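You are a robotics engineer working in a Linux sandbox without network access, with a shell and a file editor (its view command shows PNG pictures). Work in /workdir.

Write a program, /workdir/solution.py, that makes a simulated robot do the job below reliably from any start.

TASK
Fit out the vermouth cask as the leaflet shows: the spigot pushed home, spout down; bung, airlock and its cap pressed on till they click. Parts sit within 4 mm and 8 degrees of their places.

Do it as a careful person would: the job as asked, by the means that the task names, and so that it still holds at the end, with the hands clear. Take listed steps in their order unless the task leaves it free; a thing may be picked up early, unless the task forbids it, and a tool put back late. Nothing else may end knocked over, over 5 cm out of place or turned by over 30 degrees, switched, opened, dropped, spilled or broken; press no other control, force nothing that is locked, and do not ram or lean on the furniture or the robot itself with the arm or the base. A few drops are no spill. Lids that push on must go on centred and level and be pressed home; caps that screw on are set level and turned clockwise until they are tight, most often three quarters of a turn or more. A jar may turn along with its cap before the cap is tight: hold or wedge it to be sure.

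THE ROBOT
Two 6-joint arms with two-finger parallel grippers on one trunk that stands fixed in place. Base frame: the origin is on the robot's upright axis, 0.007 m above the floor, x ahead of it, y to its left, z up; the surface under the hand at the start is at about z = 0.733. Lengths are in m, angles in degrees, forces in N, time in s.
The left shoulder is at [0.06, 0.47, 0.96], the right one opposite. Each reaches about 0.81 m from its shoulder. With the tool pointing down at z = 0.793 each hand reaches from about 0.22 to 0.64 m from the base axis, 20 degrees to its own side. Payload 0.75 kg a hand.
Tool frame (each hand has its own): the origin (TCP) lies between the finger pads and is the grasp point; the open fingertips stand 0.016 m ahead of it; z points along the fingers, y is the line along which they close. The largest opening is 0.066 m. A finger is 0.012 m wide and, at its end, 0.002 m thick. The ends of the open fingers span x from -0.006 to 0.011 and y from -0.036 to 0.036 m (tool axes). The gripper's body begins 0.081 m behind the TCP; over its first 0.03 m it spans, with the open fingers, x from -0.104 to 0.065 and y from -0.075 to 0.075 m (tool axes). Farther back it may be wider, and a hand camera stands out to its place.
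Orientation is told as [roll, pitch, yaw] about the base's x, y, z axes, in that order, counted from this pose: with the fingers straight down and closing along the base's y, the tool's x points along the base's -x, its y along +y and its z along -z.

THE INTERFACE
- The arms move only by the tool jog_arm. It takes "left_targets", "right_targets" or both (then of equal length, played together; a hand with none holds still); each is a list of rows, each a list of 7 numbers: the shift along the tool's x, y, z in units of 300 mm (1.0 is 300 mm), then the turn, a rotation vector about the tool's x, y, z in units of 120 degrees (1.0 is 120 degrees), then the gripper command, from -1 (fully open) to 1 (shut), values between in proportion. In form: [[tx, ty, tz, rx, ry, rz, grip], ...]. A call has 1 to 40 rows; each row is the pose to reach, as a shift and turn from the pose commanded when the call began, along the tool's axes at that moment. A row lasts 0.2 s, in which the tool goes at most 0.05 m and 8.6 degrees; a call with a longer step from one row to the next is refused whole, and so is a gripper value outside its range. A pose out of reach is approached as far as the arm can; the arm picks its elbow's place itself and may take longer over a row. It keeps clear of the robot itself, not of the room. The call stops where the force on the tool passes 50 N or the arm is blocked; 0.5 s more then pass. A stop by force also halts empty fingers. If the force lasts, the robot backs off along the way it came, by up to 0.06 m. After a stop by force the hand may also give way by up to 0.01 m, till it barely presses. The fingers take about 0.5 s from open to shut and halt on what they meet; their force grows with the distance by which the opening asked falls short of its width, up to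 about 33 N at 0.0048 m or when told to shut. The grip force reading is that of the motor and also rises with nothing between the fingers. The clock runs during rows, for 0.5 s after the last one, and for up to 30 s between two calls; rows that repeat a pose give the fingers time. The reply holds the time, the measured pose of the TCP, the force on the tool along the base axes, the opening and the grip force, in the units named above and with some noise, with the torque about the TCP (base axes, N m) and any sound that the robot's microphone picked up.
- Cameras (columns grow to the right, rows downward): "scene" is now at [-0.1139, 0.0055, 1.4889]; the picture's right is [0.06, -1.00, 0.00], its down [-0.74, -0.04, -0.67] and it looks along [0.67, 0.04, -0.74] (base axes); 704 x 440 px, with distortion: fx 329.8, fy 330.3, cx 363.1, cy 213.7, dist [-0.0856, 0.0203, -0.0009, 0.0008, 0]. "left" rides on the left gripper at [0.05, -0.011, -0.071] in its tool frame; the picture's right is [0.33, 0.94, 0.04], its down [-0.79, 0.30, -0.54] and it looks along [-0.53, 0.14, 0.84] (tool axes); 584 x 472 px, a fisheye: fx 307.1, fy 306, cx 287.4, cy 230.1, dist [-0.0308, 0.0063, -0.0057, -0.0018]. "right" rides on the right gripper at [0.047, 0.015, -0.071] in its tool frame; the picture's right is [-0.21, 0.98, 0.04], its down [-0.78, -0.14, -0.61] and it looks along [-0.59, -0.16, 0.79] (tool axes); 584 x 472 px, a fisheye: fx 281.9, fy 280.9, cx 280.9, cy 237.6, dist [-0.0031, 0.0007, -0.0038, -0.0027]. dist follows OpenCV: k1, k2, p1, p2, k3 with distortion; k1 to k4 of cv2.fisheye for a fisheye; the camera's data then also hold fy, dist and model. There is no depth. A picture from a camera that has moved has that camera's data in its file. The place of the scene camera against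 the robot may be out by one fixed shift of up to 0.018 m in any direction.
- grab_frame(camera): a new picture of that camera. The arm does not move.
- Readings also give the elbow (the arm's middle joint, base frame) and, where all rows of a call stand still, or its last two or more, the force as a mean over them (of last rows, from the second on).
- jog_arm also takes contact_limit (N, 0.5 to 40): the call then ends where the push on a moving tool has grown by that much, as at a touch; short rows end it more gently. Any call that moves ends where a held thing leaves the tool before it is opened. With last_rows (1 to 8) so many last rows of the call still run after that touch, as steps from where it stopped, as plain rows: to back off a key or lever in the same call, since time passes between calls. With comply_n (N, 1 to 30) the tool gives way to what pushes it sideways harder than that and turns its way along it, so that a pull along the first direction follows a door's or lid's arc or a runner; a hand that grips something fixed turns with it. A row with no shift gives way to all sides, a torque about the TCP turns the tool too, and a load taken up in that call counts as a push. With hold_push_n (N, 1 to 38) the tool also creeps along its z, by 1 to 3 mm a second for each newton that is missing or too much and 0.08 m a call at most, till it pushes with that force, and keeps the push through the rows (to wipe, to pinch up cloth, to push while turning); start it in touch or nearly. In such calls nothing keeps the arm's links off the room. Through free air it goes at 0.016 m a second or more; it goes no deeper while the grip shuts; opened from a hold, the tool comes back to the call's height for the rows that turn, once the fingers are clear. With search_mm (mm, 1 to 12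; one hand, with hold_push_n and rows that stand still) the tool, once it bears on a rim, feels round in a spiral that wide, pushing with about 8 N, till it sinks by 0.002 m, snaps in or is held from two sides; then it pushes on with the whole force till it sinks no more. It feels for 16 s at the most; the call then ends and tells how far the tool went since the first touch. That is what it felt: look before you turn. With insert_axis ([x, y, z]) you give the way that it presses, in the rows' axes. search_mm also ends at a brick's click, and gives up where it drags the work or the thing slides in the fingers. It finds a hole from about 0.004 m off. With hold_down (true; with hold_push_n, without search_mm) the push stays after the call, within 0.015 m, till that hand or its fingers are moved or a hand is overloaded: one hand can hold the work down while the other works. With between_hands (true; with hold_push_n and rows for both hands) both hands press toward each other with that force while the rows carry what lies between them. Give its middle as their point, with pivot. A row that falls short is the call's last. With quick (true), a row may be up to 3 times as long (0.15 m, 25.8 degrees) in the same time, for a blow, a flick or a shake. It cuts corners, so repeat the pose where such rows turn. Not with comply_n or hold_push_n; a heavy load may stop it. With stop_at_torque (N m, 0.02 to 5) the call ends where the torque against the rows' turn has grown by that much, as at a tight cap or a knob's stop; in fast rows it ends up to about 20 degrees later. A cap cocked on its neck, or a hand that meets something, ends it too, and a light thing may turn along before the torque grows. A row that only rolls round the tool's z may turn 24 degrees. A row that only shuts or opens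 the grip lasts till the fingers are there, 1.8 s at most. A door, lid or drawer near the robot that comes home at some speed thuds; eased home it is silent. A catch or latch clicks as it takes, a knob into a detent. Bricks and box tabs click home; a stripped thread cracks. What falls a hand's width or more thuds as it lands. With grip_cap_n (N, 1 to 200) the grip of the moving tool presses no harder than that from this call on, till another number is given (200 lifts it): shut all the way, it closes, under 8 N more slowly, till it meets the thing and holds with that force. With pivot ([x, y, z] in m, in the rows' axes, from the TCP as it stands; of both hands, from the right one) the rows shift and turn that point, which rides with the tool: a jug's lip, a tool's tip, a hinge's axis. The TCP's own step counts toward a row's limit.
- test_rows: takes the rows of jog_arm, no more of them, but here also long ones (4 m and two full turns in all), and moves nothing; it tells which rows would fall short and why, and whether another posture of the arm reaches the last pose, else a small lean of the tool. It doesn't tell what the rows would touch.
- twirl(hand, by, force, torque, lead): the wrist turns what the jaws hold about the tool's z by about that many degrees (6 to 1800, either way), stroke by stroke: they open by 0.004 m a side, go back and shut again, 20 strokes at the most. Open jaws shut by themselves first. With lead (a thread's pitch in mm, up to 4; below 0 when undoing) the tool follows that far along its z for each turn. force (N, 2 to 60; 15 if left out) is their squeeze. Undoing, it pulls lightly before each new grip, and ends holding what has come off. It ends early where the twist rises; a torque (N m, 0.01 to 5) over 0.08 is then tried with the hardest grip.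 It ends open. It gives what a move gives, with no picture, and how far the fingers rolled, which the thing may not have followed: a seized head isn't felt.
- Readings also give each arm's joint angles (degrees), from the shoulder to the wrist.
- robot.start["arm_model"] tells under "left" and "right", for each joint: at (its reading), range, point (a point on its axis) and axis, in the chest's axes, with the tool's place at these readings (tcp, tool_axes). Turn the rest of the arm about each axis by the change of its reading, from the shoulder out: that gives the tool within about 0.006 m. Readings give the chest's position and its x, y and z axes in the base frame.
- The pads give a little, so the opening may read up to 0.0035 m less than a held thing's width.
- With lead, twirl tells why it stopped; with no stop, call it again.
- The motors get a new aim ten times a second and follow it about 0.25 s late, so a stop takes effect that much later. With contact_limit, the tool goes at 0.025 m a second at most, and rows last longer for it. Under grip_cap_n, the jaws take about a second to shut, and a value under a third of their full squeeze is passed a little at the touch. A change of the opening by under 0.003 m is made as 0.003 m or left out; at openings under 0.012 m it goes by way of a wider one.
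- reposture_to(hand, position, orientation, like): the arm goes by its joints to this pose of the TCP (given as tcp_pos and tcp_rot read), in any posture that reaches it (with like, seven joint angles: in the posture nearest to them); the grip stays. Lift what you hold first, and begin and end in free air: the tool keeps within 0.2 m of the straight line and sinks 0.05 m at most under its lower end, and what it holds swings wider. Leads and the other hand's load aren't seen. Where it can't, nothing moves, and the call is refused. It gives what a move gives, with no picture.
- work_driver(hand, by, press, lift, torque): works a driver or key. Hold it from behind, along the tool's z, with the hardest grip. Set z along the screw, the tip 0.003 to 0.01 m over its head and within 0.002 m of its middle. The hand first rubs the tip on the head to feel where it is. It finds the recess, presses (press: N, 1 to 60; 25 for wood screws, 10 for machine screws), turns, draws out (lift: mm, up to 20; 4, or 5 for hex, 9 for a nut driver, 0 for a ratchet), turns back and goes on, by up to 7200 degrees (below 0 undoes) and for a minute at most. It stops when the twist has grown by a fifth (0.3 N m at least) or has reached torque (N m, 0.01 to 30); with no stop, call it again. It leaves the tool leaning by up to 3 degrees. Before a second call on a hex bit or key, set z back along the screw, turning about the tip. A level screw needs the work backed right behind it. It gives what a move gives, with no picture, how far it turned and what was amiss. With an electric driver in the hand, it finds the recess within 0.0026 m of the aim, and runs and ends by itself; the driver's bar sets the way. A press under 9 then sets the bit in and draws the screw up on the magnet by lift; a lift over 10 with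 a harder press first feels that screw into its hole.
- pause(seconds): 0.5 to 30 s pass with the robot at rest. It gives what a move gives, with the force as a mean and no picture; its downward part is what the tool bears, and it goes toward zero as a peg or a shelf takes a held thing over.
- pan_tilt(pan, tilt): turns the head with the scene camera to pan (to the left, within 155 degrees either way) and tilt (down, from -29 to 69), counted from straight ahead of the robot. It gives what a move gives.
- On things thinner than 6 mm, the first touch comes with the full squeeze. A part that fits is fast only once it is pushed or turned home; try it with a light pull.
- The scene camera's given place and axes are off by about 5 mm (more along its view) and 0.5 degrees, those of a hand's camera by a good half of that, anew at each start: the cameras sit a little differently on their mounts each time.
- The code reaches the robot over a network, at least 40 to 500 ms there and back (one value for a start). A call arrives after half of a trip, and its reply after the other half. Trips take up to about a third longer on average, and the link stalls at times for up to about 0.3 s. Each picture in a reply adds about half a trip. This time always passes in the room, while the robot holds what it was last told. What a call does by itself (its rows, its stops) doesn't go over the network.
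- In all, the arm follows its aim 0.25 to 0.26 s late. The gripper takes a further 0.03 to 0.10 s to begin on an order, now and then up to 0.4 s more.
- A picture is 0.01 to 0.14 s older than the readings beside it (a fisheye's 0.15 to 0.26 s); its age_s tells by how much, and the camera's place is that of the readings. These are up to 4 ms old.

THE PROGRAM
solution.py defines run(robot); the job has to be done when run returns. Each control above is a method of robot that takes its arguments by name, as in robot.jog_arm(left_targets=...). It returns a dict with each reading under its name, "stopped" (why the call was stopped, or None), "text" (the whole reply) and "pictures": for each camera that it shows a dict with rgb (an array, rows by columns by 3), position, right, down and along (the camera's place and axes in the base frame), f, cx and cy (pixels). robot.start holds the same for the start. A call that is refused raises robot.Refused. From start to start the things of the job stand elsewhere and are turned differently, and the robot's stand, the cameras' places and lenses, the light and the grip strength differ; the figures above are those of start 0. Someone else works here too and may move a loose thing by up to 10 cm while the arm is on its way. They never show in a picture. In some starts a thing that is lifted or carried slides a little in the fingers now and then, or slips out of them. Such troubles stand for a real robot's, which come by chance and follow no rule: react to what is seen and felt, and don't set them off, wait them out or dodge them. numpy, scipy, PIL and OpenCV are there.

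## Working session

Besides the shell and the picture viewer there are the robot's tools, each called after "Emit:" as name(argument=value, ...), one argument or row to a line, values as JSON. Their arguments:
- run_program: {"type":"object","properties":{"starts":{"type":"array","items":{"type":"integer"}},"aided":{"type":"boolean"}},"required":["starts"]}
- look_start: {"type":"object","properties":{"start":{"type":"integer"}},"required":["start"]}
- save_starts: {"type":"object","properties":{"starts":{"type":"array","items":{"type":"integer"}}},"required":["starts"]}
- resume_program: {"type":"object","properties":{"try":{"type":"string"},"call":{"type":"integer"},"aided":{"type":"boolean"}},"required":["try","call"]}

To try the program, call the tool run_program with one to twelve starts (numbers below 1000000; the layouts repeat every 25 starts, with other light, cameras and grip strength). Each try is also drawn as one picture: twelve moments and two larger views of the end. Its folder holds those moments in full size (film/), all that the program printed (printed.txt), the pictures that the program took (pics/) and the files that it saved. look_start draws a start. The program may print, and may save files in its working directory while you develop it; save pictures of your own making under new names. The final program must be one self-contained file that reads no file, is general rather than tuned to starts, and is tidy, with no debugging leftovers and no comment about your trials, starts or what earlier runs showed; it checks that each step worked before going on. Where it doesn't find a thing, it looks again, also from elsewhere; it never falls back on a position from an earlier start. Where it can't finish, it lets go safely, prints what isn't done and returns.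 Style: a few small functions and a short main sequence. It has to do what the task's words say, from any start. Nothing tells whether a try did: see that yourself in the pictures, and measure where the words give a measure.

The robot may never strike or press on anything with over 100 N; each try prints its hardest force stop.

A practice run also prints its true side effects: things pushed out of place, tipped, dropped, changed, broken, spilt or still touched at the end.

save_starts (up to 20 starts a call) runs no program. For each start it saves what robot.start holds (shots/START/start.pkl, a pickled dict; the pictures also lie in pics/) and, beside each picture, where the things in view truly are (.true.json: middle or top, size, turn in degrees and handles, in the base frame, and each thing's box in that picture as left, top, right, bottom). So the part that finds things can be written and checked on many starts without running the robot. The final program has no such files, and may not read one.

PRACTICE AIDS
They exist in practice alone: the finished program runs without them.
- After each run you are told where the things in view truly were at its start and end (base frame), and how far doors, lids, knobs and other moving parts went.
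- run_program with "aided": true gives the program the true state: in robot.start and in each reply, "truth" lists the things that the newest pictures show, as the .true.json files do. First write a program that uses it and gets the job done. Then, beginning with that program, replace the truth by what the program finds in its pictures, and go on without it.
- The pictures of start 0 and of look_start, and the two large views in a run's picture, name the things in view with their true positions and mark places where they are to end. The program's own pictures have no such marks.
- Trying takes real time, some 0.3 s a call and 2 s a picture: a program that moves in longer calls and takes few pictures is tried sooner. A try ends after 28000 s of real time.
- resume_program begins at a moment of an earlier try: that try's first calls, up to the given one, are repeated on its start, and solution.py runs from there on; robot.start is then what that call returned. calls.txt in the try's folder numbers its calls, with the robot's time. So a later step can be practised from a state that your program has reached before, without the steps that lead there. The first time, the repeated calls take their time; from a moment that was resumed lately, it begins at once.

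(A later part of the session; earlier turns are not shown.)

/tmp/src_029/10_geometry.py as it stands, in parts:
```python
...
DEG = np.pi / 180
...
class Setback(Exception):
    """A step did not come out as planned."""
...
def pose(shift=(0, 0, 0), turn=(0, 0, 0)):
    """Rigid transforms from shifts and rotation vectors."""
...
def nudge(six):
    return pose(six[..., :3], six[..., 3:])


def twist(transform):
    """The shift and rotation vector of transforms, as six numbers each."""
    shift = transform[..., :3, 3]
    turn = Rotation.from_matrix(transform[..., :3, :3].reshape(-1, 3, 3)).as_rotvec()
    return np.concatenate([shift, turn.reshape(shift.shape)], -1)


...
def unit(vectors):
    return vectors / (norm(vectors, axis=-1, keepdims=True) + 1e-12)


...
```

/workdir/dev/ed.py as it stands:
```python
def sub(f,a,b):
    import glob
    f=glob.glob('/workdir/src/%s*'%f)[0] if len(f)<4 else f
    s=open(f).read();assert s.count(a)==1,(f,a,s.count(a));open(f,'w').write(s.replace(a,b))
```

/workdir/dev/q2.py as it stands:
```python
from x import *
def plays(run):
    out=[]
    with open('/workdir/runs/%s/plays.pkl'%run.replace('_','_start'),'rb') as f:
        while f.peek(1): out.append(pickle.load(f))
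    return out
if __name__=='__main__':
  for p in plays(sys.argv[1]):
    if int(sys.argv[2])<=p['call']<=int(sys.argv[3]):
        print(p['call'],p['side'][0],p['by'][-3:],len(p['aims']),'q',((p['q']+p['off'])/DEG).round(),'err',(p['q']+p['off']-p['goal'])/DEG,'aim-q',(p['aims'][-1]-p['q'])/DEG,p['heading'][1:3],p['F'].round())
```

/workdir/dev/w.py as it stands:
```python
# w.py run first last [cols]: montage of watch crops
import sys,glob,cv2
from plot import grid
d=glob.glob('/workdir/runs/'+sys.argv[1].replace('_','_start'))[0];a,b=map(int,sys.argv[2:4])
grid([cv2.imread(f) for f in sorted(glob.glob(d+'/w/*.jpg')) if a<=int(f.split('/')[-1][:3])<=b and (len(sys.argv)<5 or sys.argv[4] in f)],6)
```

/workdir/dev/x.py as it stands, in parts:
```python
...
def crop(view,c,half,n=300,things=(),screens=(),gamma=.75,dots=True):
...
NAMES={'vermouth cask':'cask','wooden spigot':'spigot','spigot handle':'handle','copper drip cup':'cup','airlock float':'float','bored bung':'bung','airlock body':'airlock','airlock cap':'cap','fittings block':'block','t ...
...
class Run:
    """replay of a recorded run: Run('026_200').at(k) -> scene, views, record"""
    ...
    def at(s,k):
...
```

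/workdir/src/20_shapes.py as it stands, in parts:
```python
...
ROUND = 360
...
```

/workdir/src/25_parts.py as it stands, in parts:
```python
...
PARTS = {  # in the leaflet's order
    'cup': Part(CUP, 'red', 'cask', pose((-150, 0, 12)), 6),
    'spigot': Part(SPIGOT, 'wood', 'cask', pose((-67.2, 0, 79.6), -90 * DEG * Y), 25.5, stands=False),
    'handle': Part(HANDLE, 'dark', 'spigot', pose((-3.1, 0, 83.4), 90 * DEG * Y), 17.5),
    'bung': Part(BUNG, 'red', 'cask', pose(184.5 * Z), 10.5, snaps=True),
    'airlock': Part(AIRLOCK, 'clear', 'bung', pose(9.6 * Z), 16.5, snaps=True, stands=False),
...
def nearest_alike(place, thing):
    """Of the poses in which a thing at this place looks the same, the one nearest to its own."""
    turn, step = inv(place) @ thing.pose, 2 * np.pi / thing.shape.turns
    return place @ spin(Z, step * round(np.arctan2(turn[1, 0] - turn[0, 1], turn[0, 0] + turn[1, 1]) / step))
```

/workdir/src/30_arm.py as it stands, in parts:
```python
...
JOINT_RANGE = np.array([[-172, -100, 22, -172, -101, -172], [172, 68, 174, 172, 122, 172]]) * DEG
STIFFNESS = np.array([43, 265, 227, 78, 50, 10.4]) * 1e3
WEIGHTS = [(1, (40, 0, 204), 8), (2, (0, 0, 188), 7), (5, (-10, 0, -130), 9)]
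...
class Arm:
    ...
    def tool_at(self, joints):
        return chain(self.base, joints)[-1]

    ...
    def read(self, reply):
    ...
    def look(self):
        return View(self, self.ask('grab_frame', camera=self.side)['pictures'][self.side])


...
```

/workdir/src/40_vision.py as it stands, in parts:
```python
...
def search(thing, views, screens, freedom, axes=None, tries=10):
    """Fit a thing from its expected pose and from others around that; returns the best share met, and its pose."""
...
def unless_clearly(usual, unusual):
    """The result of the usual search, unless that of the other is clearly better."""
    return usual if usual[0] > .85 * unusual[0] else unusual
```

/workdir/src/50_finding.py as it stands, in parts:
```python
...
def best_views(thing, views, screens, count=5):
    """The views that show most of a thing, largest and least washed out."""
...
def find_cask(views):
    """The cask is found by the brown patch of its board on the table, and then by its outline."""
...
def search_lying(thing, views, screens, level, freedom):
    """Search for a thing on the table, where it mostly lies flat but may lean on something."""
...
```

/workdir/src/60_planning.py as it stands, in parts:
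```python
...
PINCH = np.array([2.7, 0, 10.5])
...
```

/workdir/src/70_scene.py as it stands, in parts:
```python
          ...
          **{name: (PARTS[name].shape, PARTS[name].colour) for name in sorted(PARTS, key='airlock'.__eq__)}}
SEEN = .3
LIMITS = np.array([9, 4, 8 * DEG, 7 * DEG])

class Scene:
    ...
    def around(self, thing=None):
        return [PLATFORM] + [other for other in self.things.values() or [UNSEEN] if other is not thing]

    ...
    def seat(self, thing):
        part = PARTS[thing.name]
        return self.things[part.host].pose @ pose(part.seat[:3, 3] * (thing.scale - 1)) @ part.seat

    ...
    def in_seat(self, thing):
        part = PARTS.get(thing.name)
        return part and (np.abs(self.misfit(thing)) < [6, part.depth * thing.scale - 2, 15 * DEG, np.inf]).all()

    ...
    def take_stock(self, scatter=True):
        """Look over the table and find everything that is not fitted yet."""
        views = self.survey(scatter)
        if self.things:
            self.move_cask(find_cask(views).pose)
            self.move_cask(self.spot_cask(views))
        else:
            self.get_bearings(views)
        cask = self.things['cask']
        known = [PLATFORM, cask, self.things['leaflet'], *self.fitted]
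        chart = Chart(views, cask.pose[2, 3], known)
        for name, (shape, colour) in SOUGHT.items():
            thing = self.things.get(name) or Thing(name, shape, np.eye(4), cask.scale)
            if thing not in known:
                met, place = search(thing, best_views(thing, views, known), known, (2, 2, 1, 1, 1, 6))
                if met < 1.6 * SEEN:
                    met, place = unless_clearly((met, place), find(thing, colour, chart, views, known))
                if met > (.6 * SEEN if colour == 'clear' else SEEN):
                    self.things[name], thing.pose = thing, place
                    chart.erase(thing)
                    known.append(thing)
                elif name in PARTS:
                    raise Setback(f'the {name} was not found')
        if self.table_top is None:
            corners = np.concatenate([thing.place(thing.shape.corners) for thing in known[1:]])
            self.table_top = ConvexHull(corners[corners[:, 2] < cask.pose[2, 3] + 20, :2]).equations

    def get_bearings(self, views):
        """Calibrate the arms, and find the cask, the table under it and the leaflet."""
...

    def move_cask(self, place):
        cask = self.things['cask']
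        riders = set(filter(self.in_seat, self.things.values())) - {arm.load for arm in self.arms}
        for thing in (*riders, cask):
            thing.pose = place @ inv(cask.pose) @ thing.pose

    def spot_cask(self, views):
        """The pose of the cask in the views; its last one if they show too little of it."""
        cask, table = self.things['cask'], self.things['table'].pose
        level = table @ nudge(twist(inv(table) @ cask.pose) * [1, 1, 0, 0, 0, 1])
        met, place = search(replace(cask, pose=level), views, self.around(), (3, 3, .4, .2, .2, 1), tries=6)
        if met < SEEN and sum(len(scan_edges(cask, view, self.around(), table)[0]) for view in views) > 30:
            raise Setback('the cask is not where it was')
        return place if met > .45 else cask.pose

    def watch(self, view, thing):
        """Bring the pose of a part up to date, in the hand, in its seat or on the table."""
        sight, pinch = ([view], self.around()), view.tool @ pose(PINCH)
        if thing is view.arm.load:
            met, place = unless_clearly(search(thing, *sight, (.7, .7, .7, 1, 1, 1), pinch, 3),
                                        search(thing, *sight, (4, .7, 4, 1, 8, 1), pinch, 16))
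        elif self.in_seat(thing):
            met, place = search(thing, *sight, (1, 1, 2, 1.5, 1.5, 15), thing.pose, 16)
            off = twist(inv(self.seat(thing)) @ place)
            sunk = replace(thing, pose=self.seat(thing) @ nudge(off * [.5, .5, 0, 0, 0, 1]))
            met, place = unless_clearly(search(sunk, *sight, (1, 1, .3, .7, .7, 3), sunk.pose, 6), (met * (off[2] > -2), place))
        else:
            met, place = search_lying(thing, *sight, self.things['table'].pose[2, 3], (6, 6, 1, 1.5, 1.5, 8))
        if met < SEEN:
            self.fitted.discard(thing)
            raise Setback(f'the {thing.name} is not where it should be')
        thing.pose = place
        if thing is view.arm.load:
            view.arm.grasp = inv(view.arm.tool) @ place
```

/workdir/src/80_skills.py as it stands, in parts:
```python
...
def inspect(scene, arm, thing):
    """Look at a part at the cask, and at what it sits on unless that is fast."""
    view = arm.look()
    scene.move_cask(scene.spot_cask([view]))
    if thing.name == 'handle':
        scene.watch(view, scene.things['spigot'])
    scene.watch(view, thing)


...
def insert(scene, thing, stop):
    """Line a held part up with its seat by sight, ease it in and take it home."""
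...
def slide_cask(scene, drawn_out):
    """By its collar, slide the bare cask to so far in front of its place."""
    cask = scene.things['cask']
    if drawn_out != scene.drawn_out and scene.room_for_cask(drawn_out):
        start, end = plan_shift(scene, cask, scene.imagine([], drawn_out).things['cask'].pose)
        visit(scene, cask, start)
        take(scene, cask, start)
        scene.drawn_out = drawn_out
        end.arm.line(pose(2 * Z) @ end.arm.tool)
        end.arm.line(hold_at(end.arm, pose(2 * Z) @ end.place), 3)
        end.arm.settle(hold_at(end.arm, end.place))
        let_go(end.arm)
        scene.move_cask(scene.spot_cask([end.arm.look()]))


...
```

Emit:
run_program(
  starts=[413,421,423,411,422,424],
  aided=true,
)

```text
start 413: the program ran to its end; ended at 1055 s after 434 calls; force stops 0; side effects: none; picture: runs/037_start413/film.png
truly, at the start (base frame, m): vermouth cask middle [0.426, 0.184, 0.838], turned -95.0 degrees; wooden spigot middle [0.502, 0.356, 0.75], turned 70.0 degrees; spigot handle middle [0.559, -0.174, 0.757], turned 12.0 degrees; copper drip cup middle [0.25, 0.43, 0.75], turned -131.0 degrees; airlock float middle [0.614, 0.116, 0.763], turned -139.0 degrees; bored bung middle [0.441, 0.012, 0.75], turned -49.0 degrees; airlock body middle [0.452, -0.067, 0.756], turned 125.0 degrees; airlock cap middle [0.33, 0.02, 0.75], turned 37.0 degrees; fittings block middle [0.559, -0.051, 0.748], turned -78.0 degrees
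truly, at the end (base frame, m): vermouth cask middle [0.425, 0.184, 0.838], turned -95.0 degrees; wooden spigot middle [0.353, 0.19, 0.81], turned -95.0 degrees; spigot handle middle [0.316, 0.193, 0.833], turned 85.0 degrees; copper drip cup middle [0.317, 0.192, 0.763], turned 68.0 degrees; airlock float middle [0.472, 0.18, 0.994], turned -84.0 degrees; bored bung middle [0.472, 0.181, 0.942], turned -53.0 degrees; airlock body middle [0.472, 0.181, 0.973], turned -124.0 degrees; airlock cap middle [0.472, 0.181, 1.014], turned -73.0 degrees; tap rest middle [0.444, 0.432, 0.758], turned -85.0 degrees
Looking again, because the float is not where it should be
All parts are fitted.
casL floL _ casL cupL > spiL > spiL hanR > bunL > airR > floL > ! capL > hanL | fitted 6 | real 1110 cpu 152

start 421: the program ran to its end; ended at 648 s after 318 calls; force stops 0; side effects: none; picture: runs/037_start421/film.png
truly, at the start (base frame, m): vermouth cask middle [0.347, 0.179, 0.841], turned -88.0 degrees; wooden spigot middle [0.368, 0.499, 0.755], turned 8.0 degrees; spigot handle middle [0.573, -0.202, 0.762], turned -164.0 degrees; copper drip cup middle [0.458, 0.318, 0.755], turned 137.0 degrees; airlock float middle [0.376, -0.187, 0.768], turned 104.0 degrees; bored bung middle [0.33, 0.044, 0.755], turned -56.0 degrees; airlock body middle [0.255, -0.14, 0.761], turned -38.0 degrees; airlock cap middle [0.594, 0.071, 0.755], turned -128.0 degrees; fittings block middle [0.481, -0.045, 0.782], turned -110.0 degrees; tap rest middle [0.365, 0.352, 0.763], turned -79.0 degrees
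truly, at the end (base frame, m): vermouth cask middle [0.347, 0.179, 0.841], turned -88.0 degrees; wooden spigot middle [0.277, 0.177, 0.813], turned -88.0 degrees; spigot handle middle [0.241, 0.176, 0.836], turned -87.0 degrees; copper drip cup middle [0.241, 0.177, 0.767], turned -115.0 degrees; airlock float middle [0.393, 0.178, 0.992], turned 77.0 degrees; bored bung middle [0.393, 0.18, 0.942], turned 107.0 degrees; airlock body middle [0.393, 0.18, 0.972], turned -144.0 degrees; airlock cap middle [0.393, 0.18, 1.012], turned 175.0 degrees; tap rest middle [0.365, 0.352, 0.763], turned -79.0 degrees; leaflet middle [0.628, 0.376, 0.885], turned -81.0 degrees
All parts are fitted.
capL _ cupL > spiL > spiL hanR > bunL > airR > floR > capL > hanL | fitted 7 | real 830 cpu 141

start 423: the program ran to its end; ended at 2403 s after 1020 calls; force stops 1, the hardest at 50 N; side effects: none; picture: runs/037_start423/film.png
truly, at the start (base frame, m): vermouth cask middle [0.462, 0.053, 0.838], turned -91.0 degrees; wooden spigot middle [0.565, 0.173, 0.756], turned 170.0 degrees; spigot handle middle [0.448, -0.117, 0.763], turned 94.0 degrees; copper drip cup middle [0.503, -0.073, 0.757], turned -63.0 degrees; airlock float middle [0.374, -0.32, 0.768], turned 31.0 degrees; bored bung middle [0.389, -0.173, 0.756], turned -1.0 degrees; airlock body middle [0.637, -0.082, 0.762], turned 133.0 degrees; airlock cap middle [0.33, 0.171, 0.756], turned 48.0 degrees; tap rest middle [0.523, 0.294, 0.763], turned -81.0 degrees; leaflet middle [0.723, 0.211, 0.871], turned -85.0 degrees
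truly, at the end (base frame, m): vermouth cask middle [0.461, 0.052, 0.838], turned -91.0 degrees; wooden spigot middle [0.395, 0.053, 0.811], turned -90.0 degrees; spigot handle middle [0.36, 0.054, 0.833], turned 74.0 degrees; copper drip cup middle [0.362, 0.054, 0.768], turned -107.0 degrees; airlock float middle [0.507, 0.053, 0.981], turned 118.0 degrees; bored bung middle [0.505, 0.052, 0.933], turned 103.0 degrees; airlock body middle [0.505, 0.052, 0.962], turned -110.0 degrees; airlock cap middle [0.505, 0.052, 0.999], turned 99.0 degrees; tap rest middle [0.523, 0.294, 0.763], turned -81.0 degrees
Looking again, because the handle is not where it should be
Looking again, because no hand can take the handle to its seat
Looking again, because no hand can take the handle to its seat
Looking again, because no hand can take the handle to its seat
Looking again, because no hand can take the handle to its seat
Looking again, because no hand can take the handle to its seat
Looking again, because no hand can take the handle to its seat
Looking again, because no hand can take the handle to its seat
Looking again, because no hand can take the handle to its seat
Looking again, because no hand can take the handle to its seat
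Looking again, because no hand can take the handle to its seat
Looking again, because no hand can take the handle to its seat
Not fitted: handle
spiL _ airR _ cupR > spiL > spiL hanR > bunR > ! airR > floR > capL > hanL ! spiL ! ! ! ! ! ! ! ! ! ! ! | fitted 6 | real 2116 cpu 422

start 411: the program ran to its end; ended at 773 s after 399 calls; force stops 0; side effects: none; picture: runs/037_start411/film.png
truly, at the start (base frame, m): vermouth cask middle [0.394, 0.13, 0.833], turned -70.0 degrees; wooden spigot middle [0.412, 0.28, 0.75], turned -140.0 degrees; spigot handle middle [0.474, -0.044, 0.757], turned 176.0 degrees; copper drip cup middle [0.237, 0.408, 0.75], turned 155.0 degrees; airlock float middle [0.363, -0.056, 0.762], turned 43.0 degrees; bored bung middle [0.61, -0.171, 0.75], turned 125.0 degrees; airlock cap middle [0.407, -0.211, 0.75], turned -89.0 degrees; leaflet middle [0.524, 0.431, 0.873], turned -58.0 degrees; tap rest middle [0.311, 0.349, 0.757], turned -99.0 degrees; fittings block middle [0.586, -0.045, 0.748], turned -71.0 degrees
truly, at the end (base frame, m): vermouth cask middle [0.391, 0.124, 0.833], turned -70.0 degrees; wooden spigot middle [0.324, 0.099, 0.806], turned -70.0 degrees; spigot handle middle [0.291, 0.087, 0.828], turned 109.0 degrees; copper drip cup middle [0.294, 0.089, 0.762], turned 12.0 degrees; airlock float middle [0.434, 0.139, 0.98], turned 62.0 degrees; bored bung middle [0.433, 0.139, 0.932], turned 115.0 degrees; airlock body middle [0.433, 0.139, 0.961], turned 159.0 degrees; airlock cap middle [0.433, 0.139, 1.0], turned -98.0 degrees; tap rest middle [0.311, 0.349, 0.757], turned -99.0 degrees; leaflet middle [0.524, 0.431, 0.873], turned -58.0 degrees
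All parts are fitted.
casL airL _ casL cupL > spiL > spiL hanR > bunR > airL > floL > capR > hanL hanL _ hanL > | fitted 7 | real 955 cpu 160

start 422: the program ran to its end; ended at 620 s after 313 calls; force stops 1, the hardest at 50 N; side effects: none; picture: runs/037_start422/film.png
truly, at the start (base frame, m): vermouth cask middle [0.481, 0.104, 0.845], turned -87.0 degrees; wooden spigot middle [0.631, 0.427, 0.758], turned -81.0 degrees; spigot handle middle [0.467, -0.001, 0.766], turned -129.0 degrees; copper drip cup middle [0.439, -0.087, 0.759], turned 122.0 degrees; airlock float middle [0.358, -0.025, 0.772], turned -179.0 degrees; bored bung middle [0.507, -0.27, 0.759], turned -176.0 degrees; airlock body middle [0.358, -0.099, 0.765], turned -100.0 degrees; airlock cap middle [0.384, 0.32, 0.759], turned 96.0 degrees; fittings block middle [0.558, -0.127, 0.757], turned -79.0 degrees
truly, at the end (base frame, m): vermouth cask middle [0.48, 0.104, 0.845], turned -87.0 degrees; wooden spigot middle [0.408, 0.1, 0.817], turned -87.0 degrees; spigot handle middle [0.37, 0.099, 0.84], turned -86.0 degrees; copper drip cup middle [0.373, 0.099, 0.771], turned 72.0 degrees; airlock float middle [0.527, 0.106, 0.997], turned 153.0 degrees; bored bung middle [0.526, 0.106, 0.947], turned -164.0 degrees; airlock body middle [0.526, 0.106, 0.977], turned -125.0 degrees; airlock cap middle [0.526, 0.106, 1.017], turned 136.0 degrees
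All parts are fitted.
cupR > spiL > spiL hanR > bunR > ! airR > floL > capL > hanL hanL | fitted 7 | real 790 cpu 137

start 424: the program ran to its end; ended at 658 s after 335 calls; force stops 0; side effects: none; picture: runs/037_start424/film.png
truly, at the start (base frame, m): vermouth cask middle [0.409, 0.057, 0.838], turned -102.0 degrees; wooden spigot middle [0.38, 0.152, 0.757], turned 165.0 degrees; spigot handle middle [0.316, -0.124, 0.764], turned -13.0 degrees; copper drip cup middle [0.518, 0.236, 0.758], turned 57.0 degrees; airlock float middle [0.37, -0.1, 0.769], turned 75.0 degrees; bored bung middle [0.457, -0.062, 0.757], turned -99.0 degrees; airlock body middle [0.298, -0.28, 0.763], turned -72.0 degrees; airlock cap middle [0.407, -0.305, 0.757], turned -156.0 degrees; fittings block middle [0.428, -0.181, 0.783], turned -96.0 degrees; tap rest middle [0.422, 0.32, 0.765], turned -45.0 degrees; leaflet middle [0.688, 0.191, 0.87], turned -93.0 degrees
truly, at the end (base frame, m): vermouth cask middle [0.407, 0.058, 0.838], turned -101.0 degrees; wooden spigot middle [0.342, 0.071, 0.812], turned -101.0 degrees; spigot handle middle [0.308, 0.077, 0.833], turned -101.0 degrees; copper drip cup middle [0.311, 0.076, 0.769], turned 153.0 degrees; airlock float middle [0.45, 0.05, 0.979], turned 126.0 degrees; bored bung middle [0.45, 0.049, 0.932], turned -23.0 degrees; airlock body middle [0.45, 0.049, 0.961], turned -110.0 degrees; airlock cap middle [0.45, 0.049, 0.998], turned -176.0 degrees; tap rest middle [0.422, 0.32, 0.765], turned -45.0 degrees; fittings block middle [0.429, -0.181, 0.783], turned -96.0 degrees
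All parts are fitted.
spiL _ cupL > spiL > spiL hanR > bunR _ bunL > airR > floR > capR > hanL | fitted 7 | real 838 cpu 143
```

```bash
cd /workdir/dev; cp -r ../src /tmp/src_037; grep -A14 "VISIT.*handle left" ../runs/037_start423/log.txt | head -16| cut -c1-150; echo; grep -B12 -A3 "float is not" ../runs/037_start413/log.txt | cut -c1-150; for r in 422 423; do echo; grep -B6 -A5 "SETBACK.*force" ../runs/037_start$r/log.txt | cut -c1-130; done
```

```text
[336 700s] VISIT#69 handle left cost 1.1 tilt 2 h 30 w 32.1 at [360.  52. 816.] q [-55.  36.  76.   1.  66. 125.]
[343 722s]   cask [0.67] [ 0.8 -0.7  0.   0.   0.1  0. ]
[343 722s]   watch#70 spigot seat [0.68, 0.33] [ 0.2  0.4  4.5 -0.9 -1.5 -8.4] misfit [-0.7  0.6  6.1 -0.3 -2.7 -6.9]
[343 722s] SETBACK the handle is not where it should be ['assemble', 'visit', 'inspect', 'watch'] [47.1, 23.9]
[343 722s]   watch#71 handle seat [0.17, 0.09] [-0.  0.  0. -0. -0. -0.] misfit [-4.1  2.4  2.   8.4 -1.4  0.8]
[407 862s] survey#72
[407 862s]   cask [0.8] [-0.1  0.   0.1  0.   0.   0. ]
[407 862s] STOCK#73 handle [533. 247. 758.] z0.43; missing []
[407 862s] VISIT#74 spigot left cost 1.0 tilt 15 h 55 w 18.2 at [435.  52. 821.] q [-52.  32.  90.  -1.  40. -52.]
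[414 894s]   cask [0.75] [ 0.3  0.2  0.3 -0.  -0.   0. ]
[414 894s]   watch#75 spigot seat [0.68, 0.38] [ 0.5 -0.4  0.1  1.  -0.9 22.9] misfit [-0.3  0.1  6.2  0.1 -3.5 16.1]
[416 898s]   settle 1 [ 0.3  0.9  0.7  0.1 -0.1 -0.1] F [-8.5 10.   5.8]
[417 900s]   width 16.6
[418 900s]   watch#76 spigot hand [0.42, 0.45] [-0.7  0.1  0.   0.6 -1.9 -0.3] misfit [ 1.2  1.4  5.6  1.  -5.2 16.7]
[420 906s]   settle 1 [ 0.5 -0.2 -0.2 -0.   0.1 -0. ] F [-10.7  14.7   2.2]

[308 740s]   settle 1 [ 0.3  0.2  0.2 -0.  -0.2 -0.1] F [3.4 0.2 6.1]
[309 742s]   width 8.0
[310 744s] INSERT#58 float left cost 3.3 tilt 10 h 51 w 9.4 at [478. 176. 965.] q [-35.  27.  47.   0.  95.   0.]
[314 754s]   cask [0.77] [-0.   0.2  0.   0.  -0.  -0.1]
[314 754s]   watch#59 float hand [0.52, 0.53] [-0.2 -0.2 -0.   0.2 -0.3 -0. ] misfit [ 0.  -0.2 55.7 -0.   0.   0.2]
[316 757s]   cask [0.74] [-0.2 -0.1 -0.1 -0.   0.   0. ]
[316 757s]   watch#60 float hand [0.52, 0.53] [-0.2  0.1 -0.  -0.  -0.2  0. ] misfit [ 0.4 -1.2 51.1 -0.2 -0.3 -0.2]
[319 763s]   settle 3 [-0.4 -0.  -0.5 -0.1 -0.2 -0. ] F [-11.1   7.5  -4.8]
[321 766s]   cask [0.74] [-0.4  0.  -0.  -0.   0.  -0. ]
[321 766s]   watch#61 float hand [0.42, 0.44] [ 0.1 -0.1  0.   0.2 -0.  -0. ] misfit [ 0.6 -0.6 35.9 -0.3 -0.2  0.1]
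[326 778s]   settle 4 [-0.5 -0.7 -1.8  0.1 -0.3  0.1] F [-1.2  1.4  5.2]
[330 784s]   cask [0.75] [-0.  -0.1 -0.2  0.   0.2  0.3]
[330 784s] SETBACK the float is not where it should be ['insert', 'push_home', 'inspect', 'watch'] [24.8, 54.2]
[330 784s]   watch#62 float seat [0.28, 0.26] [-0.  0.  0.  0. -0.  0.] misfit [ 0.  -0.9  2.9 -0.2 -0.2 -0.1]
[392 935s] survey#63
[392 935s]   cask [0.75] [-0.  -0.1  0.1 -0.   0.  -0. ]

[186 391s]   watch#36 bung hand [0.62, 0.7] [-0.   0.2 -0.2  0.1 -0.  -0.1] misfit [ 0.7 -0.4  6.  -0.3 -0.   0.3]
[188 395s]   push 6 F [18.6 25.   9.2] [ 0.7 -0.4  1.9  0.4 -0.   0.1] w 33.3
[189 396s]   push 12 F [14.4 18.7 10.8] [ 2.1 -1.3  1.4 -0.3 -0.3 -0.2] w 33.3
[190 397s]   push 18 F [12.6 15.9 16.1] [ 5.  -1.4  2.  -0.6 -0.8 -0.4] w 33.3
[191 398s]   push 24 F [22.8 29.4 24.8] [ 6.3 -2.8 -0.6 -1.1 -1.3 -0.4] w 33.3
[192 399s]    TEXT jog_arm ['heard: snap', 'stopped in row 2 (right hand): the force on the tool passed its limit at 50 N (the rea
[193 400s] SETBACK stopped in row 2 (right hand): the force on the tool passed its limit at 50 N (the readings are from after the 
[197 405s]   cask [0.75] [-1.6  0.9 -0.2  0.2  0.3 -0.1]
[197 405s]   watch#37 bung table [0.65, 0.0] [-7.7  3.6  1.3  2.1  0.1 -0.4] misfit [ 0.1  0.7 -0.7  0.7 -1.3  0. ]
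[197 405s] VISIT#38 airlock right cost 0.9 tilt 8 h 53 w 38.4 at [364. -68. 768.] q [ 53.  30.  95.  -9.  51. -22.]
[201 413s]   cask [0.68] [ 0.5 -0.4  0.1 -0.  -0.  -0.3]
[201 413s]   watch#39 airlock table [0.53, 0.53] [ 0.7  0.3 -0.9  0.  -0.   0. ]

[236 513s]   watch#46 bung hand [0.61, 0.61] [ 0.2 -0.1  0.   0.1 -0.1  0.1] misfit [ 0.8  0.5  2.   0.1 -0.3  0.3]
[238 517s]   push 6 F [13.8 13.2  7.4] [ 0.4 -0.1  1.7 -0.1  0.1  0.2] w 30.8
[239 518s]   push 12 F [17.9 17.2 10.3] [ 0.9  0.1  1.6 -0.1 -0.1 -0.1] w 30.6
[240 520s]   push 18 F [17.1 17.4 16.1] [ 1.7  1.3  1.6 -0.1 -0.5  0. ] w 30.6
[241 521s]   push 24 F [24.6 23.4 22.9] [ 3.2  2.2  0.1 -0.  -1.   0. ] w 30.6
[242 522s]    TEXT jog_arm ['heard: snap', 'stopped in row 3 (right hand): the force on the tool passed its limit at 50 N (the rea
[243 523s] SETBACK stopped in row 3 (right hand): the force on the tool passed its limit at 50 N (the readings are from after the 
[247 529s]   cask [0.82] [-0.7  0.6 -0.1 -0.1  0.   0.5]
[247 529s]   watch#47 bung seat [0.66, 0.71] [-4.1 -3.   2.9 -0.4  1.2  0.1] misfit [ 0.5  0.7  0.1  0.1 -0.2 -0.5]
[247 529s] VISIT#48 airlock right cost 1.5 tilt 21 h 50 w 36.3 at [ 417. -266.  762.] q [ 46.  29. 103. -27.  53. 132.]
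[252 538s]   cask [0.0] [ 0.  0.  0.  0. -0.  0.]
[252 538s]   watch#49 airlock table [0.56, 0.55] [-0.6 -0.   0.2 -0.2  0.1  0. ]
```

```bash
cd /workdir/dev; cat > pr.py <<'E'
# pr.py runprefix... : per press: tilt, elbow, max force, lateral drift (max, after release), true tap change afterwards
from x import *
from q2 import plays
from itertools import groupby
for d in sorted(sum([glob.glob('/workdir/runs/%s*'%p) for p in sys.argv[1:]],[])):
    R=Run(d.split('/')[-1]);S=R.at(1)[0];out=[]
    tr=[(r['call'],{NAMES[t['name']]:t for t in v['pic']['truth'] or []}) for r in R.rec for v in r['views']]
    tr=[(c,np.r_[(np.array(T['handle']['centre'])-T['cask']['centre'])*1e3,(T['handle']['yaw']-T['cask']['yaw']+90)%180-90]) for c,T in tr if 'handle' in T and 'cask' in T]
    for isp,g in groupby(plays(R.name),lambda p:'press' in p['by']):
        if not isp: continue
        g=list(g);a=S.arms[g[0]['side']=='right'];T0=a.tool_at(g[0]['q0']+g[0]['off'])
        dr=[norm((a.tool_at(p['q']+p['off'])-T0)[:2,3]) for p in g]
        b=[x for c,x in tr if c<g[0]['call']][-1:];e=[x for c,x in tr if c>g[-1]['call']][:1]
        ch='%.0f,%.0f'%(norm((e[0]-b[0])[:3]),abs(e[0]-b[0])[3]) if b and e else '?'
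        out.append('%s%s t%.0f e%.0f n%d d%.1f/%.1f (%s)'%(g[0]['load'][0],g[0]['side'][0].upper(),np.arccos(-T0[2,2])/DEG,(g[0]['q']+g[0]['off'])[2]/DEG,len(g)-1,max(dr),dr[-1],ch))
    if out: print(R.name,' | '.join(out))
E
python3 pr.py 029 036 037; python3 w.py 037_423 69 78
```

```text
029_211 bR t52 e53 n4 d4.1/4.0 (0,0) | aL t61 e115 n4 d1.1/0.7 (0,0) | cR t66 e62 n3 d4.9/3.8 (0,0)Traceback (most recent call last):
  File "/workdir/dev/pr.py", line 7, in <module>
    tr=[(r['call'],{NAMES[t['name']]:t for t in v['pic']['truth'] or []}) for r in R.rec for v in r['views']]
                    ~~~~~^^^^^^^^^^^
KeyError: 'bread tray'
```

View /workdir/dev/v.jpg

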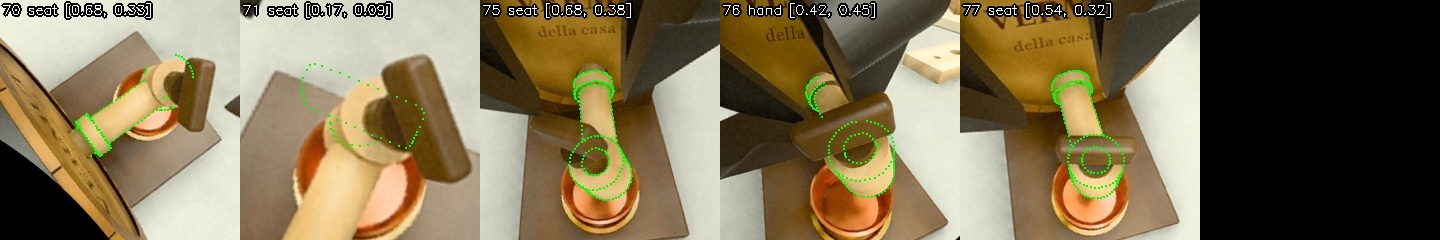

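```bash
cd /workdir/dev; sed -i "s/NAMES\[t\['name'\]\]/NAMES.get(t['name'])/" pr.py; python3 pr.py 029 036 037; grep -h "float seat" ../runs/03[67]*/log.txt | cut -c1-130; python3 - <<'E'
import cv2,glob,numpy as np
ims=[cv2.imread(sorted(glob.glob(d+'/w/*float.jpg'))[-1]) for d in sorted(glob.glob('/workdir/runs/037*'))]
cv2.imwrite('/workdir/dev/v.jpg',np.hstack(ims))
E
```

```text
029_211 bR t52 e53 n4 d4.1/4.0 (0,0) | aL t61 e115 n4 d1.1/0.7 (0,0) | cR t66 e62 n3 d4.9/3.8 (0,0)
029_221 bL t9 e93 n1 d0.4/0.4 (0,0) | aR t80 e66 n4 d1.3/1.3 (0,0)
029_223 bR t56 e71 n3 d2.2/0.6 (1,1) | aR t84 e83 n4 d1.7/1.6 (0,0) | cL t43 e76 n3 d6.6/6.3 (3,6)
036_321 bL t9 e92 n5 d1.5/1.5 (0,0) | aR t78 e65 n5 d2.0/2.0 (0,0)
037_411 bR t50 e50 n4 d7.0/5.2 (0,0) | aL t60 e114 n4 d1.0/1.0 (0,0) | cR t50 e40 n4 d6.4/4.1 (0,0)
037_413 bL t20 e84 n4 d2.3/2.0 (0,0) | aR t87 e51 n1 d0.4/0.4 (0,0) | cL t20 e73 n3 d1.6/1.5 (0,0)
037_421 bL t10 e92 n5 d1.1/1.1 (0,0) | aR t80 e66 n2 d0.5/0.5 (0,0) | cL t11 e84 n4 d0.5/0.5 (0,0)
037_422 bR t56 e46 n4 d8.0/8.0 (2,20) | aR t90 e66 n2 d0.7/0.7 (0,0) | cL t39 e72 n5 d8.4/4.9 (0,0)
037_423 bR t51 e65 n4 d5.2/5.2 (14,42) | aR t70 e75 n2 d0.6/0.6 (0,0) | cL t40 e72 n4 d5.5/4.0 (1,1)
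037_424 bL t29 e76 n5 d4.3/3.8 (1,0) | aR t60 e78 n4 d2.9/2.6 (0,0) | cR t44 e66 n4 d6.8/3.5 (1,0)
[312 619s]   watch#60 float seat [0.6, 0.56] [-0.1  0.2 -2.5 -0.3  0.5  0.3] misfit [ 1.   0.3  0.1 -0.1  0.2  0.1]
[330 784s]   watch#62 float seat [0.28, 0.26] [-0.  0.  0.  0. -0.  0.] misfit [ 0.  -0.9  2.9 -0.2 -0.2 -0.1]
[273 560s]   watch#56 float seat [0.44, 0.4] [-0.5 -0.9 -1.1 -0.   0.1  0.4] misfit [ 0.6 -0.6 -0.   0.1 -0.   0.3]
[256 509s]   watch#51 float seat [0.51, 0.51] [-0.   0.1 -2.6 -0.3  0.  -0.1] misfit [-0.2  0.3  0.  -0.1 -0.  -0.1]
[305 646s]   watch#61 float seat [0.56, 0.38] [-0.9 -1.1 -0.6  1.9  0.7 -0.4] misfit [-0.2 -0.2  1.8  2.1  0.7 -0.3]
[291 572s]   watch#61 float seat [0.51, 0.48] [-0.1 -0.  -1.7  0.3  0.1  0.2] misfit [ 0.1 -0.5  0.1  0.1  0.   0.3]
```

View /workdir/dev/v.jpg

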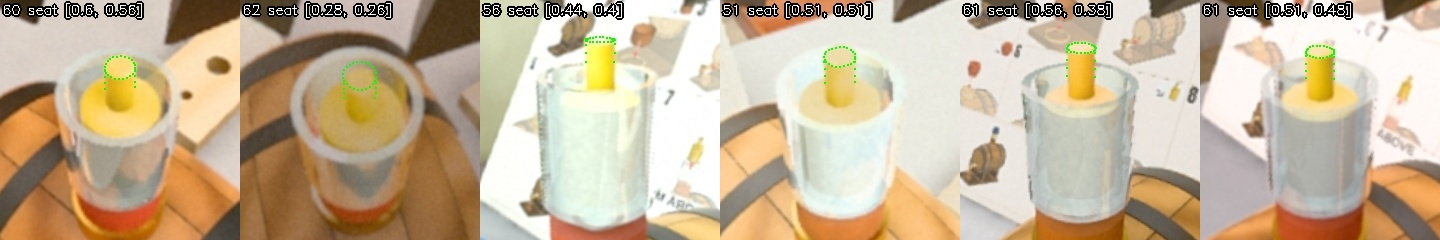

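```bash
cd /workdir/dev; cat > /tmp/g.py <<'E'
import sys; sys.path.insert(0,'/workdir/dev')
from x import *
from q2 import plays
from itertools import groupby
for n in ['037_411','037_422','037_424','037_421']:
    R=Run(n);S=R.at(1)[0]
    for isp,g in groupby(plays(n),lambda p:'press' in p['by']):
        if not isp: continue
        g=list(g);a=S.arms[g[0]['side']=='right'];T0=a.tool_at(g[0]['q0']+g[0]['off'])
        p=g[-2];T=a.tool_at(p['q']+p['off']);h=unit(T0[:3,2]*[1,1,0])
        print(n,g[0]['load'][:3],'t%.0f'%(np.arccos(-T0[2,2])/DEG),len(g)-1,'daim',(p['aims'][-1]-g[0]['aim0'])/DEG,'dq',(p['q']-g[0]['q0'])/DEG,'fwd',np.array([(a.tool_at(p['q']+p['off'])-T0)[:3,3]@h for p in g]),'z',np.array([(a.tool_at(p['q']+p['off'])-T0)[2,3] for p in g]))
E
python3 /tmp/g.py | sed 's/  */ /g'
```

```text
037_411 bun t50 4 daim [-0.1 2.3 2.4 0.7 4.4 -0.1] dq [ 0.1 -0.7 0.5 0.2 2.4 0.3] fwd [-0.5 -2.6 -4.7 -6.8 -5. ] z [-0.1 0.1 0. -1. -0.9]
037_411 air t60 4 daim [ 0.1 1.5 1.9 -2.2 -1.4 0.2] dq [ 0.2 -0.1 0.4 0.5 -0.7 -0.3] fwd [-0.1 -0.1 -0.2 -0. -0.7] z [-0.1 -0.3 -0.4 -1.2 -1. ]
037_411 cap t50 4 daim [ 0. 2.3 2.4 -0.5 4.5 0.2] dq [-0.1 -0.8 0.7 0.1 1.9 0.2] fwd [-0.6 -3. -5.2 -6.4 -4.1] z [-0.1 -0.1 0.1 -1. -1.1]
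037_422 bun t56 4 daim [-0.4 2.4 2.5 0.4 4.9 -0.2] dq [-0.1 -0.8 0.7 -0.2 2.1 0.7] fwd [-1.3 -2.6 -4.3 -5.9 -7.3] z [ 0.2 -0.2 0.5 -2. -3.3]
037_422 air t90 2 daim [-0.2 0.5 1.1 -0.6 -2.6 0.2] dq [ 0.2 -0.3 0.2 -0.2 -1.6 0.4] fwd [ 0.1 -0.1 -0.7] z [-1. -1.9 -1.5]
037_422 cap t39 5 daim [0.3 2.6 2.8 1.3 4. 0.1] dq [ 0.6 -0.3 0.9 0.2 1.4 0.3] fwd [-0.4 -1.5 -3.3 -4.5 -8.2 -4.9] z [ 0. 0.4 -0.2 -2.3 -5.6 -6.2]
037_424 bun t29 5 daim [ 0.1 2.5 3. 1.3 2.9 -0.2] dq [ 0.2 -0.1 0.5 -0. 0.6 -0.3] fwd [-0.1 -0.4 -1. -1.5 -4.2 -3.7] z [-0.1 -0.1 -0.5 -0.6 -3.5 -3.7]
037_424 air t60 4 daim [ 0.1 2. 2.2 -1.9 1. 0.1] dq [-0. -0.5 1. 0.3 -0.5 -0.6] fwd [-0.4 -1.5 -1.9 -2.8 -2.6] z [-0.2 -0.4 -0.6 -1.5 -1.3]
037_424 cap t44 4 daim [ 0.4 4.6 2.3 -0.8 4. 0.2] dq [-0.2 -0.5 0.9 -0.4 1.2 0.1] fwd [-0.4 -1.4 -3.1 -6.8 -3.5] z [-0.4 -0.5 -0.2 -3.9 -4.5]
037_421 bun t10 5 daim [-0.2 1.8 2. 0.7 1. -0.2] dq [ 0.1 -0.2 0.5 -0.2 -0.4 0.5] fwd [-0.2 -0.3 -0.3 -0.4 -0.6 -0.8] z [ 0. -0.1 -0.2 -0.3 -1.1 -0.7]
037_421 air t80 2 daim [-0.1 0.5 1. 0.8 -1.5 -0.2] dq [-0.1 -0. 0.1 0.1 -0.3 -0.1] fwd [-0.1 -0.1 -0.2] z [-0.1 -1.1 -1. ]
037_421 cap t11 4 daim [-0.1 3.3 1.6 0.7 0.9 -0.2] dq [ 0.1 -0. 0.4 -0. -0.3 0.2] fwd [ 0.1 -0. -0. -0.4 -0.5] z [-0.2 -0.7 -0.9 -1.6 -1.4]
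```

```bash
cd /workdir/dev; cat > /tmp/g.py <<'E'
import sys; sys.path.insert(0,'/workdir/dev')
from x import *
from q2 import plays
from itertools import groupby
A=[];B=[];D=[]
for d in sorted(glob.glob('/workdir/runs/03[67]*')+glob.glob('/workdir/runs/029*')):
    R=Run(d.split('/')[-1]);S=R.at(1)[0];n=R.name
    for isp,g in groupby(plays(n),lambda p:'press' in p['by']):
        if not isp: continue
        g=list(g)[:-1];a=S.arms[g[0]['side']=='right']
        for p0,p in zip(g,g[1:]):
            q=p['q']+p['off'];T=a.tool_at(q);V=a.tool_at(q+1e-5*np.eye(6))
            J=np.c_[(V-T)[:,:3,3],twist(V@inv(T))[:,3:]]*1e5   # joints x 6
            dd=(p['aims'][-1]-p['q'])-(p0['aims'][-1]-p0['q'])
            A.append(-(inv(J)[:3]*dd)*1e3);B.append(p['F']-p0['F'])
            D.append(np.r_[(p['aims'][-1]-p0['aims'][-1])/DEG,dd/DEG])
A=np.concatenate(A);B=np.concatenate(B);K=np.linalg.lstsq(A,B)[0];print(K,np.std(B-A@K),np.std(B),np.sqrt(np.diag(inv(A.T@A)))*np.std(B-A@K))
D=np.array(D);np.set_printoptions(precision=2)
print('deflection / aim', (D[:,:6]*D[:,6:]).sum(0)/(D[:,:6]**2).sum(0))
E
python3 /tmp/g.py
```

```text
[  33.8    6.4  -13.2 -103.3 -222.1   45.7] 3.8302103818601934 4.809130672427439 [122.4  12.5  16.   17.8  20.6  18. ]
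deflection / aim [0.99 1.11 0.77 0.94 0.52 1.02]
```

```bash
cd /workdir/dev; cat > /tmp/e.py <<'E'
import sys; sys.path.insert(0,'/workdir/dev')
from ed import sub
sub('30','[43, 265, 227, 78, 50, 10.4]','[43, 230, 280, 78, 90, 10]')
s=open('/workdir/src/70_scene.py').read()
a=s.index('    def move_cask');b=s.index('    def spot_cask')
s=s[:a]+'''    def riders(self, host):
        """The host and the parts that it carries."""
        found = [host]
        for thing in map(self.things.get, PARTS):
            if thing and self.in_seat(thing) and self.things[PARTS[thing.name].host] in found:
                found += [thing] * all(arm.load is not thing for arm in self.arms)
        return found

    def update(self, host, place):
        change = place @ inv(host.pose)
        for thing in self.riders(host):
            thing.pose = change @ thing.pose

'''+s[b:]
a=s.index('    def watch(self')
s=s[:a]+'''    def search_seated(self, thing, views):
        """Search for a part in its seat, where it is mostly right home but may have been jolted."""
        sight = views, [other for other in self.around() if other not in self.riders(thing)]
        met, place = unless_clearly(search(thing, *sight, (1, 1, 2, 1.5, 1.5, 15), thing.pose, 12),
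                                    search(thing, *sight, (3, 3, 4, 8, 8, 35), thing.pose, 30 * (thing.shape.turns < ROUND) + 2))
        off = twist(inv(self.seat(thing)) @ place)
        sunk = replace(thing, pose=self.seat(thing) @ nudge(off * [.5, .5, 0, 0, 0, 1]))
        return unless_clearly(search(sunk, *sight, (1, 1, .3, .7, .7, 3), sunk.pose, 6), (met * (off[2] > -2), place))

    def watch(self, view, thing):
        """Bring the pose of a part up to date, in the hand, in its seat or on the table."""
        sight, pinch = ([view], self.around()), view.tool @ pose(PINCH)
        if thing is view.arm.load:
            met, place = unless_clearly(search(thing, *sight, (.7, .7, .7, 1, 1, 1), pinch, 3),
                                        search(thing, *sight, (4, .7, 4, 1, 8, 1), pinch, 16))
        elif self.in_seat(thing):
            met, place = self.search_seated(thing, [view])
        else:
            met, place = search_lying(thing, *sight, self.things['table'].pose[2, 3], (6, 6, 1, 1.5, 1.5, 8))
        if met < FAINT.get(thing.name, SEEN):
            self.fitted.discard(thing)
            raise Setback(f'the {thing.name} is not where it should be')
        self.update(thing, place)
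        if thing is view.arm.load:
            view.arm.grasp = inv(view.arm.tool) @ place
'''
open('/workdir/src/70_scene.py','w').write(s)
sub('70','SEEN = .3\n',"SEEN, FAINT = .3, {'airlock': .2, 'float': .2}  # the share of its outline that a thing must show\n")
sub('70',"if met > (.6 * SEEN if colour == 'clear' else SEEN):","if met > FAINT.get(name, SEEN):")
sub('70','''        if self.things:
            self.move_cask(find_cask(views).pose)
            self.move_cask(self.spot_cask(views))
        else:
            self.get_bearings(views)
        cask = self.things['cask']
''','''        if self.things:
            self.update(self.things['cask'], find_cask(views).pose)
        else:
            self.get_bearings(views)
        cask = self.things['cask']
        self.update(cask, self.spot_cask(views))
''')
sub('70','''                met, place = search(thing, best_views(thing, views, known), known, (2, 2, 1, 1, 1, 6))
''','''                best = best_views(thing, views, known)
                seated = name in self.things and self.in_seat(thing)
                met, place = self.search_seated(thing, best) if seated else search(thing, best, known, (2, 2, 1, 1, 1, 6))
''')
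sub('80','scene.move_cask(scene.spot_cask([view]))',"scene.update(scene.things['cask'], scene.spot_cask([view]))")
sub('80','scene.move_cask(scene.spot_cask([end.arm.look()]))','scene.update(cask, scene.spot_cask([end.arm.look()]))')
E
python3 /tmp/e.py; cat > /tmp/g.py <<'E'
import sys; sys.path.insert(0,'/workdir/dev')
from x import *
import x
from multiprocessing import Pool
D=np.repeat([1,DEG],3)
def mis(S,t): return twist(inv(nearest_alike(S.seat(t),t))@t.pose)/D
R=Run('037_423')
for seed in range(3):
    S,V,r=R.at(70);T=V[0].truth
    for n in('spigot','handle'):
        t0=time.time();S.watch(V[0],S.things[n]);print(n,mis(S,S.things[n]),'%.1fs'%(time.time()-t0),end=' ')
    S,V,r=R.at(72);t=S.things['handle'];m,t.pose=S.search_seated(t,best_views(t,V,[S.things['cask']]));print('|',round(m,2),mis(S,t))
def job(name):
    R=Run(name);out=[]
    for k,r in enumerate(R.rec[:-1]):
        if r['kind']!='watch': continue
        S,V,r=R.at(k);t=S.things[r['name']]
        if t is V[0].arm.load or not S.in_seat(t): continue
        m,P=S.search_seated(t,V);t.pose=P;d=twist(inv(nearest_alike(R.rec[k+1]['things'][t.name][0],t))@P)/D
        if norm(d[:3])>1.5 or norm(d[3:])>3: print(R.name,k,t.name,round(m,2),d,mis(S,t))
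Pool(2).map(job,[d.split('/')[-1] for d in glob.glob('/workdir/runs/03[67]*')],1)
E
python3 /tmp/g.py
```

```text
spigot [ 0.1  0.2  6.  -1.2 -3.4 16.4] 0.8s handle [  1.9   2.1   7.6  19.1  -2.9 -32.9] 0.6s | 0.29 [-1.9  0.6  0.   0.2 -0.  -7.5]
spigot [-1.1  0.3  6.1 -1.1 -2.3 16.4] 0.8s handle [  1.3   1.5   7.5  17.   -1.4 -34.6] 0.5s | 0.43 [ -1.2  -0.4   1.2  23.1   0.9 -32.8]
spigot [-2.2  0.2  6.3 -0.9 -0.1 17.4] 0.7s handle [  0.6  -0.2   3.9  11.1   2.7 -37.6] 0.5s | 0.46 [ -0.   -2.6  -0.   28.    9.8 -39.6]
037_423 61 float 0.46 [ 0.7  1.3 -1.8 -2.7 -0.4 -0.4] [ 0.5  1.2  0.  -0.6  0.3  0.3]
037_423 70 spigot 0.72 [-0.3 -0.4 -0.  -0.2 -0.2 23.7] [-1.   0.2  6.1 -1.  -2.8 16.8]
037_423 71 handle 0.31 [ 0.1 -3.3  0.3  9.3 -7.2 24. ] [ -3.9  -1.    1.8  17.3 -10.3  24.4]
036_323 32 spigot 0.73 [ 1.7  0.2  0.6  0.1 -0.6 -0.3] [ 0.1 -0.1  1.3  0.  -1.9  1.8]
037_411 73 handle 0.62 [  1.9  -0.2 -33.8   0.   -0.1   0.4] [-0.  -0.1 -0.   0.   0.   1.7]
037_413 38 spigot 0.44 [-0.6  0.3 -0.1  0.3  0.9  5.1] [-1.6  0.   0.   0.4 -0.5  3.4]
037_413 62 float 0.25 [ 0.   0.1 -2.9  0.1  0.1  0.4] [ 0.1 -0.8 -0.  -0.  -0.2  0.3]
036_311 38 spigot 0.54 [ 1.3  0.7  0.8  0.8  1.4 -0.8] [ 1.   0.9 -0.8  0.4 -0.5 -0.4]
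036_311 42 spigot 0.56 [-0.1 -0.5 -0.3 -0.7 -0.9 -3.5] [-0.6 -0.4 -0.4 -0.5 -1.  -2.2]
037_424 34 spigot 0.43 [-0.2  0.5 -1.1  0.6  1.3 -3. ] [-0.9  0.4  0.3  0.4  0.2 -4.8]
```

```bash
cd /workdir/dev; cat > /tmp/g.py <<'E'
import sys; sys.path.insert(0,'/workdir/dev')
from x import *
R=Run('037_423');S,V,r=R.at(70);T=V[0].truth
for n in('cask','spigot','handle'): print(n,T[n]['centre'],T[n]['yaw'],T[n]['foot_top_z'],(S.things[n].middle).round(1))
for n in('spigot','handle'): S.watch(V[0],S.things[n]);print(S.things[n].middle)
c=S.things['handle'].middle-10*Z;th=[S.things['spigot'],S.things['handle']]
W=R.at(75)[1][0]
cv2.imwrite('/workdir/dev/v.jpg',np.hstack([crop(V[0],c,55,330),crop(V[0],c,55,330,th),crop(W,c,55,330),crop(W,c,55,330,th)]))
E
python3 /tmp/g.py
```

```text
cask [0.461, 0.053, 0.838] -91.0 [0.744, 0.931] [462.5  51.7 838.9]
spigot [0.39, 0.052, 0.811] -92.0 [0.785, 0.837] [394.4  51.7 812.5]
handle [0.357, 0.065, 0.841] 48.0 [0.815, 0.866] [360.2  51.7 835. ]
[390.4  50.9 811.7]
[356.3  63.3 837.3]
```

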